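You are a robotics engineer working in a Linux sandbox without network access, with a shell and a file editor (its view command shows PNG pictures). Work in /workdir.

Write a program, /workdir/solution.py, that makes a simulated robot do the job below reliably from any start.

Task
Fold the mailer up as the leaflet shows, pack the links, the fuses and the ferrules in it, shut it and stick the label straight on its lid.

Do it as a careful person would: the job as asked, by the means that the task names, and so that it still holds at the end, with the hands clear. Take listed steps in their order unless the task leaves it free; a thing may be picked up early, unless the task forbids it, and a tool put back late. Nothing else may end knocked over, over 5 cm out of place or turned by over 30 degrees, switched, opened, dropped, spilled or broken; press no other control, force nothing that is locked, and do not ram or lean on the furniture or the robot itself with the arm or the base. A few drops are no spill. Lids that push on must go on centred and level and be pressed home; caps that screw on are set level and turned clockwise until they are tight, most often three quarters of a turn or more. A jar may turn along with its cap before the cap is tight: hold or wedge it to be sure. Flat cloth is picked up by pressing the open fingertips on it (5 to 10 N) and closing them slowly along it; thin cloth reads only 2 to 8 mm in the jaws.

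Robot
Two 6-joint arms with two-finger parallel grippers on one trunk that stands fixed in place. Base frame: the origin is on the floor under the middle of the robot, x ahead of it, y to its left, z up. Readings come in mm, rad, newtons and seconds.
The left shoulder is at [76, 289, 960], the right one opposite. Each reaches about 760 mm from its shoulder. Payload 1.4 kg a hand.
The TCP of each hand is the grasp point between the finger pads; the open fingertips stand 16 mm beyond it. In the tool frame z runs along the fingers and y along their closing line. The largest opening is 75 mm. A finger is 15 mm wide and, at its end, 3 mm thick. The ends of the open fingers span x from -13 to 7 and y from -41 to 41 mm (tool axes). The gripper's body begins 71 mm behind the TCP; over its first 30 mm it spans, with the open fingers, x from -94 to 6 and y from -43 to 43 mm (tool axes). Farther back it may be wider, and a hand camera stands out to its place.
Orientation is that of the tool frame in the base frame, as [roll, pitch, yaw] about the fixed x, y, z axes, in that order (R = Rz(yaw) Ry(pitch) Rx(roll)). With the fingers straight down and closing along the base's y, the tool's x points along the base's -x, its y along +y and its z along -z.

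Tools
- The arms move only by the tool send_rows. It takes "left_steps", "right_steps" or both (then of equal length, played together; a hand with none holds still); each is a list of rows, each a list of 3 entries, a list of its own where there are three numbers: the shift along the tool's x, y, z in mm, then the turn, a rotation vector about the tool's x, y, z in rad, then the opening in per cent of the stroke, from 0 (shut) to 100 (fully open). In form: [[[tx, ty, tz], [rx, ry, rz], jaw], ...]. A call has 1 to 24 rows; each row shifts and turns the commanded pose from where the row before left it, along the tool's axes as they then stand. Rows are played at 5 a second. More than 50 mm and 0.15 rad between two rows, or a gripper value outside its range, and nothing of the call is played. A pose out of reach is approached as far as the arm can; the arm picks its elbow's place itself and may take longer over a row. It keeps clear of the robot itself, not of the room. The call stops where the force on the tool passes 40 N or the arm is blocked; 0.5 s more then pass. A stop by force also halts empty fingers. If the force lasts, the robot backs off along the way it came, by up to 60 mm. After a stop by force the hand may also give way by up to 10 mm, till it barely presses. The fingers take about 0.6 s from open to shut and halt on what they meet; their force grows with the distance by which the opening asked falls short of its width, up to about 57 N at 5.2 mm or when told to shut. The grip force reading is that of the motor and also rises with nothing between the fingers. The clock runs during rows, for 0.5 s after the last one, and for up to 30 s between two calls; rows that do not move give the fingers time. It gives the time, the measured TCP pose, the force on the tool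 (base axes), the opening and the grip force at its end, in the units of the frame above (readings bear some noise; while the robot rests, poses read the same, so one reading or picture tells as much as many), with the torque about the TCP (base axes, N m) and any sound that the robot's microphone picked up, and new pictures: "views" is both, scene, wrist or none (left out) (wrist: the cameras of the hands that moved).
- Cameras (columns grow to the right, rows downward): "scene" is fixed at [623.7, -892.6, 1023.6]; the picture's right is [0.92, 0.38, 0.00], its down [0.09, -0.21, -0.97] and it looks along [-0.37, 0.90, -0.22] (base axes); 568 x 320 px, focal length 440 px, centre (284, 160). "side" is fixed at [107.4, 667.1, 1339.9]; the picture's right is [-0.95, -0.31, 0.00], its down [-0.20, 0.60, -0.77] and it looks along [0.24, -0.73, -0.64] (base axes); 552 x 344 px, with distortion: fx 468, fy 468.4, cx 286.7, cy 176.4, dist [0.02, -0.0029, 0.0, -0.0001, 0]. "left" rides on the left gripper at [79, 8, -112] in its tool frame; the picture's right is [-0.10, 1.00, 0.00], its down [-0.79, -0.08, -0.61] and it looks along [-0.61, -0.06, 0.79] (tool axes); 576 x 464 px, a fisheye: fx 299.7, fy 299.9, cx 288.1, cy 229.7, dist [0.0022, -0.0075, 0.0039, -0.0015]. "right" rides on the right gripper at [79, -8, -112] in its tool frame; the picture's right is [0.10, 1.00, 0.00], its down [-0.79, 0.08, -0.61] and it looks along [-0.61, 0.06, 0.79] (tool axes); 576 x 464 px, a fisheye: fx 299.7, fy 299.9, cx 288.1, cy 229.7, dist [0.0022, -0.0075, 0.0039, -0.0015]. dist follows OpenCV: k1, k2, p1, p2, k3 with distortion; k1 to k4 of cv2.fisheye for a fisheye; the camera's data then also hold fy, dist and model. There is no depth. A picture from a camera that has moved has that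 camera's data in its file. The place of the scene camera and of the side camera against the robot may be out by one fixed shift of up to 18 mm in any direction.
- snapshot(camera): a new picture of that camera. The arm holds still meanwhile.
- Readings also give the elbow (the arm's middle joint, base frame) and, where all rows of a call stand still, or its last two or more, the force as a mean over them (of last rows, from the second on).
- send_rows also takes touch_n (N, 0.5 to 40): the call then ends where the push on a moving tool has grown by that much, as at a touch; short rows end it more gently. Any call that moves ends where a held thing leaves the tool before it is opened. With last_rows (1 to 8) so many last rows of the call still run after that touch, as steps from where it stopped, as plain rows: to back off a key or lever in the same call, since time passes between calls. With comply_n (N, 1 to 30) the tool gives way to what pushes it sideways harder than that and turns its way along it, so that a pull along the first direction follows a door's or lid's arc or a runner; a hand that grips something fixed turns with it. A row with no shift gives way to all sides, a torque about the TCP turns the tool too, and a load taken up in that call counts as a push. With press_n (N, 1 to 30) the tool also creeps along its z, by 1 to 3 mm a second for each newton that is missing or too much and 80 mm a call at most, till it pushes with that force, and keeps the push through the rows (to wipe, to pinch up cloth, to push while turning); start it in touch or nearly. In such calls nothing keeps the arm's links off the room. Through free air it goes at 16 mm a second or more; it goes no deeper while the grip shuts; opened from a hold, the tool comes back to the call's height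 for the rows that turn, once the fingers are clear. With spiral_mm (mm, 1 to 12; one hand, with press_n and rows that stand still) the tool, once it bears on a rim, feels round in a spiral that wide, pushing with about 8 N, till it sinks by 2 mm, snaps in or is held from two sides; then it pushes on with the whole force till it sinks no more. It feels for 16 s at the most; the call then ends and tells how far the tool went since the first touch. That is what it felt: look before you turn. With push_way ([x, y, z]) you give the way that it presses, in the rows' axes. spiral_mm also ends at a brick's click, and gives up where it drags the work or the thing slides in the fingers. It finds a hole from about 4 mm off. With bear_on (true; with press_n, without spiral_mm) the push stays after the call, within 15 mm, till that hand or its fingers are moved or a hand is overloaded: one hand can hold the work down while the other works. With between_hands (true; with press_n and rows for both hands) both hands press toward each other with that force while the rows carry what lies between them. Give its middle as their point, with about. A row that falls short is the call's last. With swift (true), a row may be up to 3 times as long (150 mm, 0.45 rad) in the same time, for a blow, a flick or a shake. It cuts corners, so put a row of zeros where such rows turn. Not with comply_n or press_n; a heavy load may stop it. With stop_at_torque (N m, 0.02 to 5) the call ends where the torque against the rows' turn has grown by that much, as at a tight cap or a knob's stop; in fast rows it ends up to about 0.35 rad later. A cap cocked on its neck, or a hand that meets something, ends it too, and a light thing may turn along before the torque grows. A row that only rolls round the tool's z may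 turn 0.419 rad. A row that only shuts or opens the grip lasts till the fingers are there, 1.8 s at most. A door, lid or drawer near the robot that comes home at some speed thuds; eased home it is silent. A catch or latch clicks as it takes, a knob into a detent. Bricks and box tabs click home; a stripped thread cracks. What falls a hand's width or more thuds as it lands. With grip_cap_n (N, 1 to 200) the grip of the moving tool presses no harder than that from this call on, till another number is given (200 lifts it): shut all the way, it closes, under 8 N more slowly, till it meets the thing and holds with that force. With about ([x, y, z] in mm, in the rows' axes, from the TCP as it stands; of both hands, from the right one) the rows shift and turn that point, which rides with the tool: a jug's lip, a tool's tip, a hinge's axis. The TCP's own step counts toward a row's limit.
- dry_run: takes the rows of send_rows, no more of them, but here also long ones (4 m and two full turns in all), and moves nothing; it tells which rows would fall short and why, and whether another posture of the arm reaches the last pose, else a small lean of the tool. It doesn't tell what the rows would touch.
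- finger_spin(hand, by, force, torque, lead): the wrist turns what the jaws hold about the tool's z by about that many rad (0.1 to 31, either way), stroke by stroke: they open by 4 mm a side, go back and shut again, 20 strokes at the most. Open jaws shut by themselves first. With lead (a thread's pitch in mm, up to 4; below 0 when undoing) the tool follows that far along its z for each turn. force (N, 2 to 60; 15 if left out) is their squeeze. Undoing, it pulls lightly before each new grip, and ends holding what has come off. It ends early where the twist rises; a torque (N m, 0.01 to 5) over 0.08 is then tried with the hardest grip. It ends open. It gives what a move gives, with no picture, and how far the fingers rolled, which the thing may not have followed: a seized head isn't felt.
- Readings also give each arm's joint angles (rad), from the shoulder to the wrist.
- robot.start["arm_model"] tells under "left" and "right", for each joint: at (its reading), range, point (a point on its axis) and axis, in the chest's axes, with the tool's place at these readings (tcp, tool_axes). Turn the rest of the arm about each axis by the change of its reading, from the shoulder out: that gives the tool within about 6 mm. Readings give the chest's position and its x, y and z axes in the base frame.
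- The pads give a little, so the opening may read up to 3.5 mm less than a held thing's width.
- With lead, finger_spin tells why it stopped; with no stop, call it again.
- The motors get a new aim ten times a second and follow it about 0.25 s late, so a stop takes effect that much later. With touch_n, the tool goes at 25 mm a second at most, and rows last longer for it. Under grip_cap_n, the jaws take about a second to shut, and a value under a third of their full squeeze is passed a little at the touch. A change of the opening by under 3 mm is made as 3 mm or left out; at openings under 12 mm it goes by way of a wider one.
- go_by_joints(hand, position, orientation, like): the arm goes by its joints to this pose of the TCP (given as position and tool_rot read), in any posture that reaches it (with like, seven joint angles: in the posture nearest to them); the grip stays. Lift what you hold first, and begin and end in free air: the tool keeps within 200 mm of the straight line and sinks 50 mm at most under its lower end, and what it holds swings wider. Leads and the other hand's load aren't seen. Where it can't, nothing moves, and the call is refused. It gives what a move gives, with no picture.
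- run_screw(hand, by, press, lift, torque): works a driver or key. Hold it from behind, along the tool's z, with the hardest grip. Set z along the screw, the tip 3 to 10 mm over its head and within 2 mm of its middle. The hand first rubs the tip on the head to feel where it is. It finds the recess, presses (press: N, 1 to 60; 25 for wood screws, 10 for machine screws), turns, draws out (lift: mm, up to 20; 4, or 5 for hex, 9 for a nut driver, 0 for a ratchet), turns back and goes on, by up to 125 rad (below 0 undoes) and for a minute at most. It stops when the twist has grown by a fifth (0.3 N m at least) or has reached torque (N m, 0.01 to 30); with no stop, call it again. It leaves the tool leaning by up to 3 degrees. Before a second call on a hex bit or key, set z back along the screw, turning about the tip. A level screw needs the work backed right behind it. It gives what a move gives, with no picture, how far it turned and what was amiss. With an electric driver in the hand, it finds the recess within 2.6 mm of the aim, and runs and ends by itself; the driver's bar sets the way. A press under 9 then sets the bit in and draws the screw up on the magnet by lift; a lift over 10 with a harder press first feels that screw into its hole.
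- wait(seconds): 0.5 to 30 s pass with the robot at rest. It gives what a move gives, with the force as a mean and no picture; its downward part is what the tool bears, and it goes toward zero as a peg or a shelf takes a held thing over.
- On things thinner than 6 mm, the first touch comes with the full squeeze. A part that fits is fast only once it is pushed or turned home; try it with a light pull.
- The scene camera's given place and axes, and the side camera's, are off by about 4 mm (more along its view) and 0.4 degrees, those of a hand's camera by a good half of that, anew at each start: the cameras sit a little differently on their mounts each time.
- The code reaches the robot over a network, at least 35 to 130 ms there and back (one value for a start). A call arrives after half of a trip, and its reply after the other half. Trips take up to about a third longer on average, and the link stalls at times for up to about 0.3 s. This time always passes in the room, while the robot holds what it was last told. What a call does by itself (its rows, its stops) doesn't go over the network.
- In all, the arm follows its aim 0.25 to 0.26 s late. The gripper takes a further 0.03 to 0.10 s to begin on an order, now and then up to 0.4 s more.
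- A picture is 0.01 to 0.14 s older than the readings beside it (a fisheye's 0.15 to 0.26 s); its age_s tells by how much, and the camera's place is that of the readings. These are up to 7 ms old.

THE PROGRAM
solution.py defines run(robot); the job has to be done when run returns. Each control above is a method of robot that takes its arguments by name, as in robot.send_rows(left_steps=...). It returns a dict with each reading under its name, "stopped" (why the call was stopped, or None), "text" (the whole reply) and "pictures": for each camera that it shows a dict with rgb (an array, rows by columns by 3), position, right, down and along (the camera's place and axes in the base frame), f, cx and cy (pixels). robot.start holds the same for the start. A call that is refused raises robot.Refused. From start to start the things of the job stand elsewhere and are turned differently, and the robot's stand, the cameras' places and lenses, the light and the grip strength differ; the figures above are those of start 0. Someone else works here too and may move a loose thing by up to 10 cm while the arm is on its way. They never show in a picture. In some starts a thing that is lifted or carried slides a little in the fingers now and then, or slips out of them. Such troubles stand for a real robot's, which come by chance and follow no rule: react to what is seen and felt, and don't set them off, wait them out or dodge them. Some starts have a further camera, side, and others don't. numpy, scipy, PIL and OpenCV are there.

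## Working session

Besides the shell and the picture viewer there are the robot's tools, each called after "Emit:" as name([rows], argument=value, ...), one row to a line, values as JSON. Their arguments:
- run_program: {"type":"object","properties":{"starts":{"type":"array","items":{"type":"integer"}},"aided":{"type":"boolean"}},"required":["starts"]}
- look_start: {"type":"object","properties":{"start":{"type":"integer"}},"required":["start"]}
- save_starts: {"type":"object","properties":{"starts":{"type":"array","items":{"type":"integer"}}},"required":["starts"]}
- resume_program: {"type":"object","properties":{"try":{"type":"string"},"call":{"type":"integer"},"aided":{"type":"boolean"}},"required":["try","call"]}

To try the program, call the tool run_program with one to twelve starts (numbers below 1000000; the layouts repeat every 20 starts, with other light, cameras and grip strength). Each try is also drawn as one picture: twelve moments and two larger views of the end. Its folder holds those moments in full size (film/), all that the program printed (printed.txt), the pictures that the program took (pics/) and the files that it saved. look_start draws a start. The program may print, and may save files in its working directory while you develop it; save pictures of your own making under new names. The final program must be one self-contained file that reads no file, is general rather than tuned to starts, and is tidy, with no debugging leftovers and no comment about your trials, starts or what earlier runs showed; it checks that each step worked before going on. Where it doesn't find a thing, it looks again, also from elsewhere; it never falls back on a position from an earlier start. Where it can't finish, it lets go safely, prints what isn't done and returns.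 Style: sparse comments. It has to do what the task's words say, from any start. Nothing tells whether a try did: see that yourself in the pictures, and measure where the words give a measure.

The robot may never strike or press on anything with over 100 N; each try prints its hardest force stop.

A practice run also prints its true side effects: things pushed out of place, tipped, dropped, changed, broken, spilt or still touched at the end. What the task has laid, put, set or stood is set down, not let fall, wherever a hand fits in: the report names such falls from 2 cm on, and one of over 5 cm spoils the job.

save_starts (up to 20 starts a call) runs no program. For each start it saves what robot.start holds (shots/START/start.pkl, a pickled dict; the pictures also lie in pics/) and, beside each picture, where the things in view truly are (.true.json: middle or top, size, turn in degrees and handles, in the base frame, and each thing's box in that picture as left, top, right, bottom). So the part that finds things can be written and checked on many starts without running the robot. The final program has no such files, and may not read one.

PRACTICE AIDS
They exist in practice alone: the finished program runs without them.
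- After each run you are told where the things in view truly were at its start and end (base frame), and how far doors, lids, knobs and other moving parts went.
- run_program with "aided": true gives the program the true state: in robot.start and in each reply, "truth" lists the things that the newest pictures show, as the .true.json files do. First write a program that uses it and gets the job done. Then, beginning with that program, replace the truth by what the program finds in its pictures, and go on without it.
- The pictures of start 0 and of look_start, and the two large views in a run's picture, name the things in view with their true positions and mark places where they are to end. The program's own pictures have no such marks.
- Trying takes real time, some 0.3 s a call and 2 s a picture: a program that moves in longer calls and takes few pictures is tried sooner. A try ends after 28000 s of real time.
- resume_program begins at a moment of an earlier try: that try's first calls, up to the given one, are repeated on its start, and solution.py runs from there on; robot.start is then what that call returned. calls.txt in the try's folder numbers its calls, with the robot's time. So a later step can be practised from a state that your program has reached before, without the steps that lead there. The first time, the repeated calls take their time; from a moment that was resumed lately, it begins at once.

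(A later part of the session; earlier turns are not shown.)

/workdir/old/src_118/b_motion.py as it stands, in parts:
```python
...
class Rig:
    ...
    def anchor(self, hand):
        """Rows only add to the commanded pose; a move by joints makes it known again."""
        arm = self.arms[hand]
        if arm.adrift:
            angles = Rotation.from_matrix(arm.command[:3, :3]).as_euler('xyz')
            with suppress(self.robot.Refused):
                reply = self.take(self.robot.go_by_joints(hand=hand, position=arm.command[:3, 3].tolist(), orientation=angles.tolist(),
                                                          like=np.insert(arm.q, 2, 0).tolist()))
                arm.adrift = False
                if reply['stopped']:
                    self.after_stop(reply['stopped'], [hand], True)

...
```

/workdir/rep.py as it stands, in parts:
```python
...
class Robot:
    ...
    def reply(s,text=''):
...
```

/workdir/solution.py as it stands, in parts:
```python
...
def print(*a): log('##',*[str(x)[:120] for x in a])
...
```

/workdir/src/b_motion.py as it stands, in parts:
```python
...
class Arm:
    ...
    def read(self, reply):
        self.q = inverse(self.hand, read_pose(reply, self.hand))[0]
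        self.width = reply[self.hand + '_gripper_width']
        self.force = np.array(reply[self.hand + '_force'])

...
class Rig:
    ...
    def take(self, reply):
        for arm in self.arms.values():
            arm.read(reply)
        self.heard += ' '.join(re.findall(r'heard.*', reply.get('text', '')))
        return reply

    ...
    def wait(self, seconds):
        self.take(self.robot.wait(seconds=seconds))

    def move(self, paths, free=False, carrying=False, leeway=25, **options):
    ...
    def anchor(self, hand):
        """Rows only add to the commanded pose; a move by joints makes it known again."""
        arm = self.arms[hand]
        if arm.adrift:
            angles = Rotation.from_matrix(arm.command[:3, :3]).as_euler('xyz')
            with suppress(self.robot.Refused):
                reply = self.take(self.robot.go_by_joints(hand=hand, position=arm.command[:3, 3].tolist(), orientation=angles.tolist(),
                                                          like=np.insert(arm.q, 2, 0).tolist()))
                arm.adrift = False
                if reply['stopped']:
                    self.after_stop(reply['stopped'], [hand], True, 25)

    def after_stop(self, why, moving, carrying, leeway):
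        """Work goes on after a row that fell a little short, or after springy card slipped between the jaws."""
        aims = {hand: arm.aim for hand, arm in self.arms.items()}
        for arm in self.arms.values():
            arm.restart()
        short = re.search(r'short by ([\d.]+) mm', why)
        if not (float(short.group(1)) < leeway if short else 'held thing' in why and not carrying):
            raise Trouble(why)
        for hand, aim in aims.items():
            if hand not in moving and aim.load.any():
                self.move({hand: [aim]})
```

Emit:
resume_program(try="144_start100", call=419, aided=true)

```text
start 100: the program ran to its end; ended at 785 s after 1 calls; force stops 1, the hardest at 60 N; side effects: mb box lid is still touched; picture: runs/145_start100/film.png
truly, at the start (base frame, mm): mailer middle [279.0, 31.0, 721.0], turned -111.0 degrees; links middle [483.0, -191.0, 737.0], turned 5.0 degrees; mailer inside top [283.0, 29.0, 723.0], turned -111.0 degrees; fuses middle [489.0, -269.0, 737.0], turned 5.0 degrees; ferrules middle [495.0, -346.0, 737.0], turned 5.0 degrees; label middle [397.0, 340.0, 795.0], turned -91.0 degrees; mailer left outer wall middle [321.0, 142.0, 721.0], turned to -0.0 degrees (shut 90.0, open 0.0); mailer left wall top middle [335.0, 178.0, 721.0], turned to -0.0 degrees (shut 90.0, open 0.0); mailer left back ear middle [395.0, 97.0, 721.0], turned to 0.0 degrees (shut 90.0, open 0.0); mailer left front ear middle [235.0, 157.0, 721.0], turned to -0.0 degrees (shut 90.0, open 0.0); mailer left inner wall middle [348.0, 214.0, 721.0], turned to -0.0 degrees (shut 90.0, open 0.0); mailer back wall middle [361.0, 0.0, 721.0], turned to -0.0 degrees (shut 90.0, open 0.0); mailer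 front wall middle [198.0, 61.0, 721.0], turned to 0.0 degrees (shut 90.0, open 0.0); mailer left lid wing middle [474.0, 62.0, 721.0], turned to 0.0 degrees (shut 90.0, open 0.0); mailer lid middle [441.0, -30.0, 721.0], turned to -0.0 degrees (shut 90.0, open 0.0); mailer right back ear middle [323.0, -96.0, 721.0], turned to 0.0 degrees (shut 90.0, open 0.0)
truly, at the end (base frame, mm): ferrules middle [368.0, -2.0, 763.0], turned -4.0 degrees; label middle [397.0, 340.0, 795.0], turned -91.0 degrees; mailer front wall middle [323.0, 2.0, 757.0], turned to 89.3 degrees (shut 90.0, open 0.0); mailer tuck flap middle [326.0, 2.0, 756.0], turned to 88.1 degrees (shut 90.0, open 0.0); mailer lid middle [375.0, -1.0, 790.0], turned to 91.5 degrees (shut 90.0, open 0.0); mailer right wall top middle [371.0, -81.0, 793.0], turned to 84.7 degrees (shut 90.0, open 0.0); mailer right lid wing middle [373.0, -72.0, 764.0], turned to 92.7 degrees (shut 90.0, open 0.0); mailer right inner wall middle [371.0, -77.0, 759.0], turned to 94.7 degrees (shut 90.0, open 0.0); mailer right outer wall middle [370.0, -84.0, 757.0], turned to 89.6 degrees (shut 90.0, open 0.0); mailer back wall middle [425.0, -4.0, 757.0], turned to 91.1 degrees (shut 90.0, open 0.0); mailer left lid wing middle [381.0, 70.0, 764.0], turned to 92.5 degrees (shut 90.0, open 0.0); mailer left wall top middle [379.0, 79.0, 792.0], turned to 93.7 degrees (shut 90.0, open 0.0); mailer left inner wall middle [379.0, 75.0, 757.0], turned to 85.7 degrees (shut 90.0, open 0.0); mailer left outer wall middle [379.0, 82.0, 757.0], turned to 89.6 degrees (shut 90.0, open 0.0); label feeder middle [443.0, 338.0, 757.0], turned -91.0 degrees; spares board middle [482.0, -269.0, 724.0], turned -86.0 degrees
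truly, parts that move: mailer left outer wall turns from 90 (shut) to 0 (open) degrees: -0 at the start, -0 to 89.6 on the way, 89.6 at the end; mailer left wall top turns from 90 (shut) to 0 (open) degrees: -0 at the start, -0 to 93.9 on the way, 93.7 at the end; mailer left back ear turns from 90 (shut) to 0 (open) degrees: 0 at the start, 0 to 0 on the way, 0 at the end; mailer left front ear turns from 90 (shut) to 0 (open) degrees: -0 at the start, -0 to -0 on the way, -0 at the end; mailer left inner wall turns from 90 (shut) to 0 (open) degrees: -0 at the start, -0 to 85.7 on the way, 85.7 at the end; mailer back wall turns from 90 (shut) to 0 (open) degrees: -0 at the start, -0 to 91.1 on the way, 91.1 at the end; mailer front wall turns from 90 (shut) to 0 (open) degrees: 0 at the start, 0 to 89.8 on the way, 89.3 at the end; mailer left lid wing turns from 90 (shut) to 0 (open) degrees: 0 at the start, 0 to 92.5 on the way, 92.5 at the end
```

```bash
cd /workdir && cut -c1-900 runs/145_start100/log.txt | head -30
```

```text
stopped (right hand): the force on the tool passed its limit at 60 N (the readings are from after the stop); the commanded pose is now the measured one
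['clock: 784.6', 'left_mean force: [0.0, -0.1, 1.03]', 'right_mean force: [-4.32, -4.36, 23.61]', 'stops so far: 1, the hardest at 60 N', 'stopped (right hand): the force on the tool passed its limit at 60 N (the readings are from after the stop); the commanded pose is now the measured one']
420 END 784.6
```

```bash
cd /workdir && python3 - <<'E'
p='src/b_motion.py'; s=open(p).read()
s=s.replace('''        self.take(self.robot.wait(seconds=seconds))
''','''        why = self.take(self.robot.wait(seconds=seconds))['stopped']
        if why:
            self.after_stop(why, [])
''')
s=s.replace("self.after_stop(reply['stopped'], [hand], True, 25)","self.after_stop(reply['stopped'], [hand], True)")
s=s.replace("def after_stop(self, why, moving, carrying, leeway):","def after_stop(self, why, moving, carrying=False, leeway=25):")
open(p,'w').write(s)
E
cat src/a_math.py; cat src/[a-g]_*.py > solution.py; python3 -m pyflakes solution.py 2>&1 | head; python3 - <<'E'
import ast,re
s=open('/workdir/solution.py').read(); t=ast.parse(s)
names=set()
for n in ast.walk(t):
    if isinstance(n,(ast.FunctionDef,ast.ClassDef)): names.add(n.name)
    if isinstance(n,ast.Name) and isinstance(n.ctx,ast.Store): names.add(n.id)
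    if isinstance(n,ast.Attribute) and isinstance(n.ctx,ast.Store): names.add(n.attr)
print([n for n in names if len(re.findall(r'\b'+n+r'\b',s))<2]); print(max(map(len,s.split('\n'))),len(s.split('\n')))
# unused locals
for f in ast.walk(t):
    if isinstance(f,ast.FunctionDef):
        st={n.id for n in ast.walk(f) if isinstance(n,ast.Name) and isinstance(n.ctx,ast.Store)}|{a.arg for a in f.args.args}
        ld={n.id for n in ast.walk(f) if isinstance(n,ast.Name) and isinstance(n.ctx,ast.Load)}
        u=st-ld-{'_','self'}
        if u: print(f.name,u)
E
```

```text
import math
import re
from contextlib import suppress
from typing import NamedTuple

import cv2
import numpy as np
from numpy.linalg import norm
from scipy.linalg import block_diag
from scipy.ndimage import map_coordinates
from scipy.spatial.transform import Rotation

HANDS = LEFT, RIGHT = 'left', 'right'
OTHER = {LEFT: RIGHT, RIGHT: LEFT}
UP = np.array([0.0, 0.0, 1.0])
TIP = 16.0


# ---------------------------------------------------------------- geometry

def sind(a):
    return math.sin(math.radians(a))


def cosd(a):
    return math.cos(math.radians(a))


def tand(a):
    return math.tan(math.radians(a))


def atand(t):
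    return math.degrees(math.atan(t))


def unit(v):
    v = np.asarray(v, float)
    return v / norm(v)


def rot(v):
    return cv2.Rodrigues(np.asarray(v, float))[0]


def rotvec(R):
    return Rotation.from_matrix(R).as_rotvec()


def pose(p=(0, 0, 0), R=None):
    T = np.eye(4)
    T[:3, 3] = p
    if R is not None:
        T[:3, :3] = R
    return T


def inv(T):
    return pose(-T[:3, :3].T @ T[:3, 3], T[:3, :3].T)


def apply(T, P):
    return np.asarray(P, float) @ T[:3, :3].T + T[:3, 3]


def screw(point, axis, angle):
    R = rot(np.asarray(axis, float) * angle)
    return pose(point - R @ point, R)


def twist(x):
    return pose(x[:3], rot(x[3:6]))


def gap(A, B):
    return np.r_[B[:3, 3] - A[:3, 3], rotvec(B[:3, :3] @ A[:3, :3].T)]


def blend(A, B, s):
    d = gap(A, B) * s
    return pose(A[:3, 3] + d[:3], rot(d[3:]) @ A[:3, :3])


def axes(z, x):
    z = unit(z)
    x = unit(x - z * np.dot(x, z))
    return np.c_[x, np.cross(z, x), z]


def flat(x, y, z, yaw):
    return pose((x, y, z), rot(UP * yaw))


def yaw_of(T):
    return math.atan2(T[1, 0], T[0, 0])


# -------------------------------------------------------------- kinematics

SIDE = {'left': 1, 'right': -1}
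JOINT_AT = np.array([[60, 0, 919.1], [80, 0, 960], [80, 0, 1224], [325, 0, 1284], [399, 0, 1323.5], [434.3, 0, 1284]])
JOINT_ZERO = np.array([0, 0, math.pi / 2, 0, math.pi / 2, 0])
JOINT_LOW = np.array([-2.583, -1.535, 0.035, -1.535, 0.035, -2.059])
JOINT_HIGH = np.array([3.019, 2.059, 3.054, 1.535, 3.106, 2.059])
TOOL_ZERO = pose((565.3, 0, 1240), axes((1, 0, 0), (0, 0, -1)))
UPPER, FORE, FORE_TILT = 264.0, math.hypot(245, 60), math.atan2(60, 245)


def chain(hand, q):
    """The tool's pose, and each joint's point and axis, at joint angles q."""
    s = SIDE[hand]
    ways = np.array([[0, 0, -s], [0, 1, 0], [0, 1, 0], [0, 1, 0], [0, 0, s], [-s, 0, 0]], float)
    T = pose((0, 300 * s, 0))
    points, turned = [], []
    for at, way, angle in zip(JOINT_AT, ways, q - JOINT_ZERO):
        points.append(apply(T, at))
        turned.append(T[:3, :3] @ way)
        T = T @ screw(at, way, angle)
    return T @ TOOL_ZERO, np.array(points), np.array(turned)


def forward(hand, q):
    return chain(hand, q)[0]


def inverse(hand, T):
    """Elbow-up joint angles for a tool pose, and their least margin to a limit (negative: out of reach)."""
    s = SIDE[hand]
    w = apply(T, (-44, 0, -166.3)) - (60, 300 * s, 960)
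    heading = math.atan2(w[1], w[0])
    R = rot(-UP * heading) @ T[:3, :3]
    z = R[:, 2]
    pitch = math.atan2(-z[2], z[0])
    pitch += 2 * math.pi * (pitch < -2)
    swing = math.asin(np.clip(z[1], -1, 1))
    x = rot(-UP * swing) @ rot((0, -pitch, 0)) @ R[:, 0]
    roll = math.atan2(x[1], -x[2])
    r = math.hypot(w[0], w[1]) - 20 - 74 * math.cos(pitch)
    h = w[2] + 74 * math.sin(pitch)
    c = (r * r + h * h - UPPER ** 2 - FORE ** 2) / (2 * UPPER * FORE)
    bend = math.acos(np.clip(c, -1, 1))
    lean = math.atan2(r, h) - math.atan2(FORE * math.sin(bend), UPPER + FORE * math.cos(bend))
    elbow = bend + FORE_TILT
    q = np.array([-s * heading, lean, elbow, pitch - lean - elbow + math.pi / 2, math.pi / 2 + s * swing, -s * roll])
    margin = min((q - JOINT_LOW).min(), (JOINT_HIGH - q).min(), (0.97 - c) * 2)
    return q, margin
python3.13: No module named pyflakes
['run']
143 1909
```

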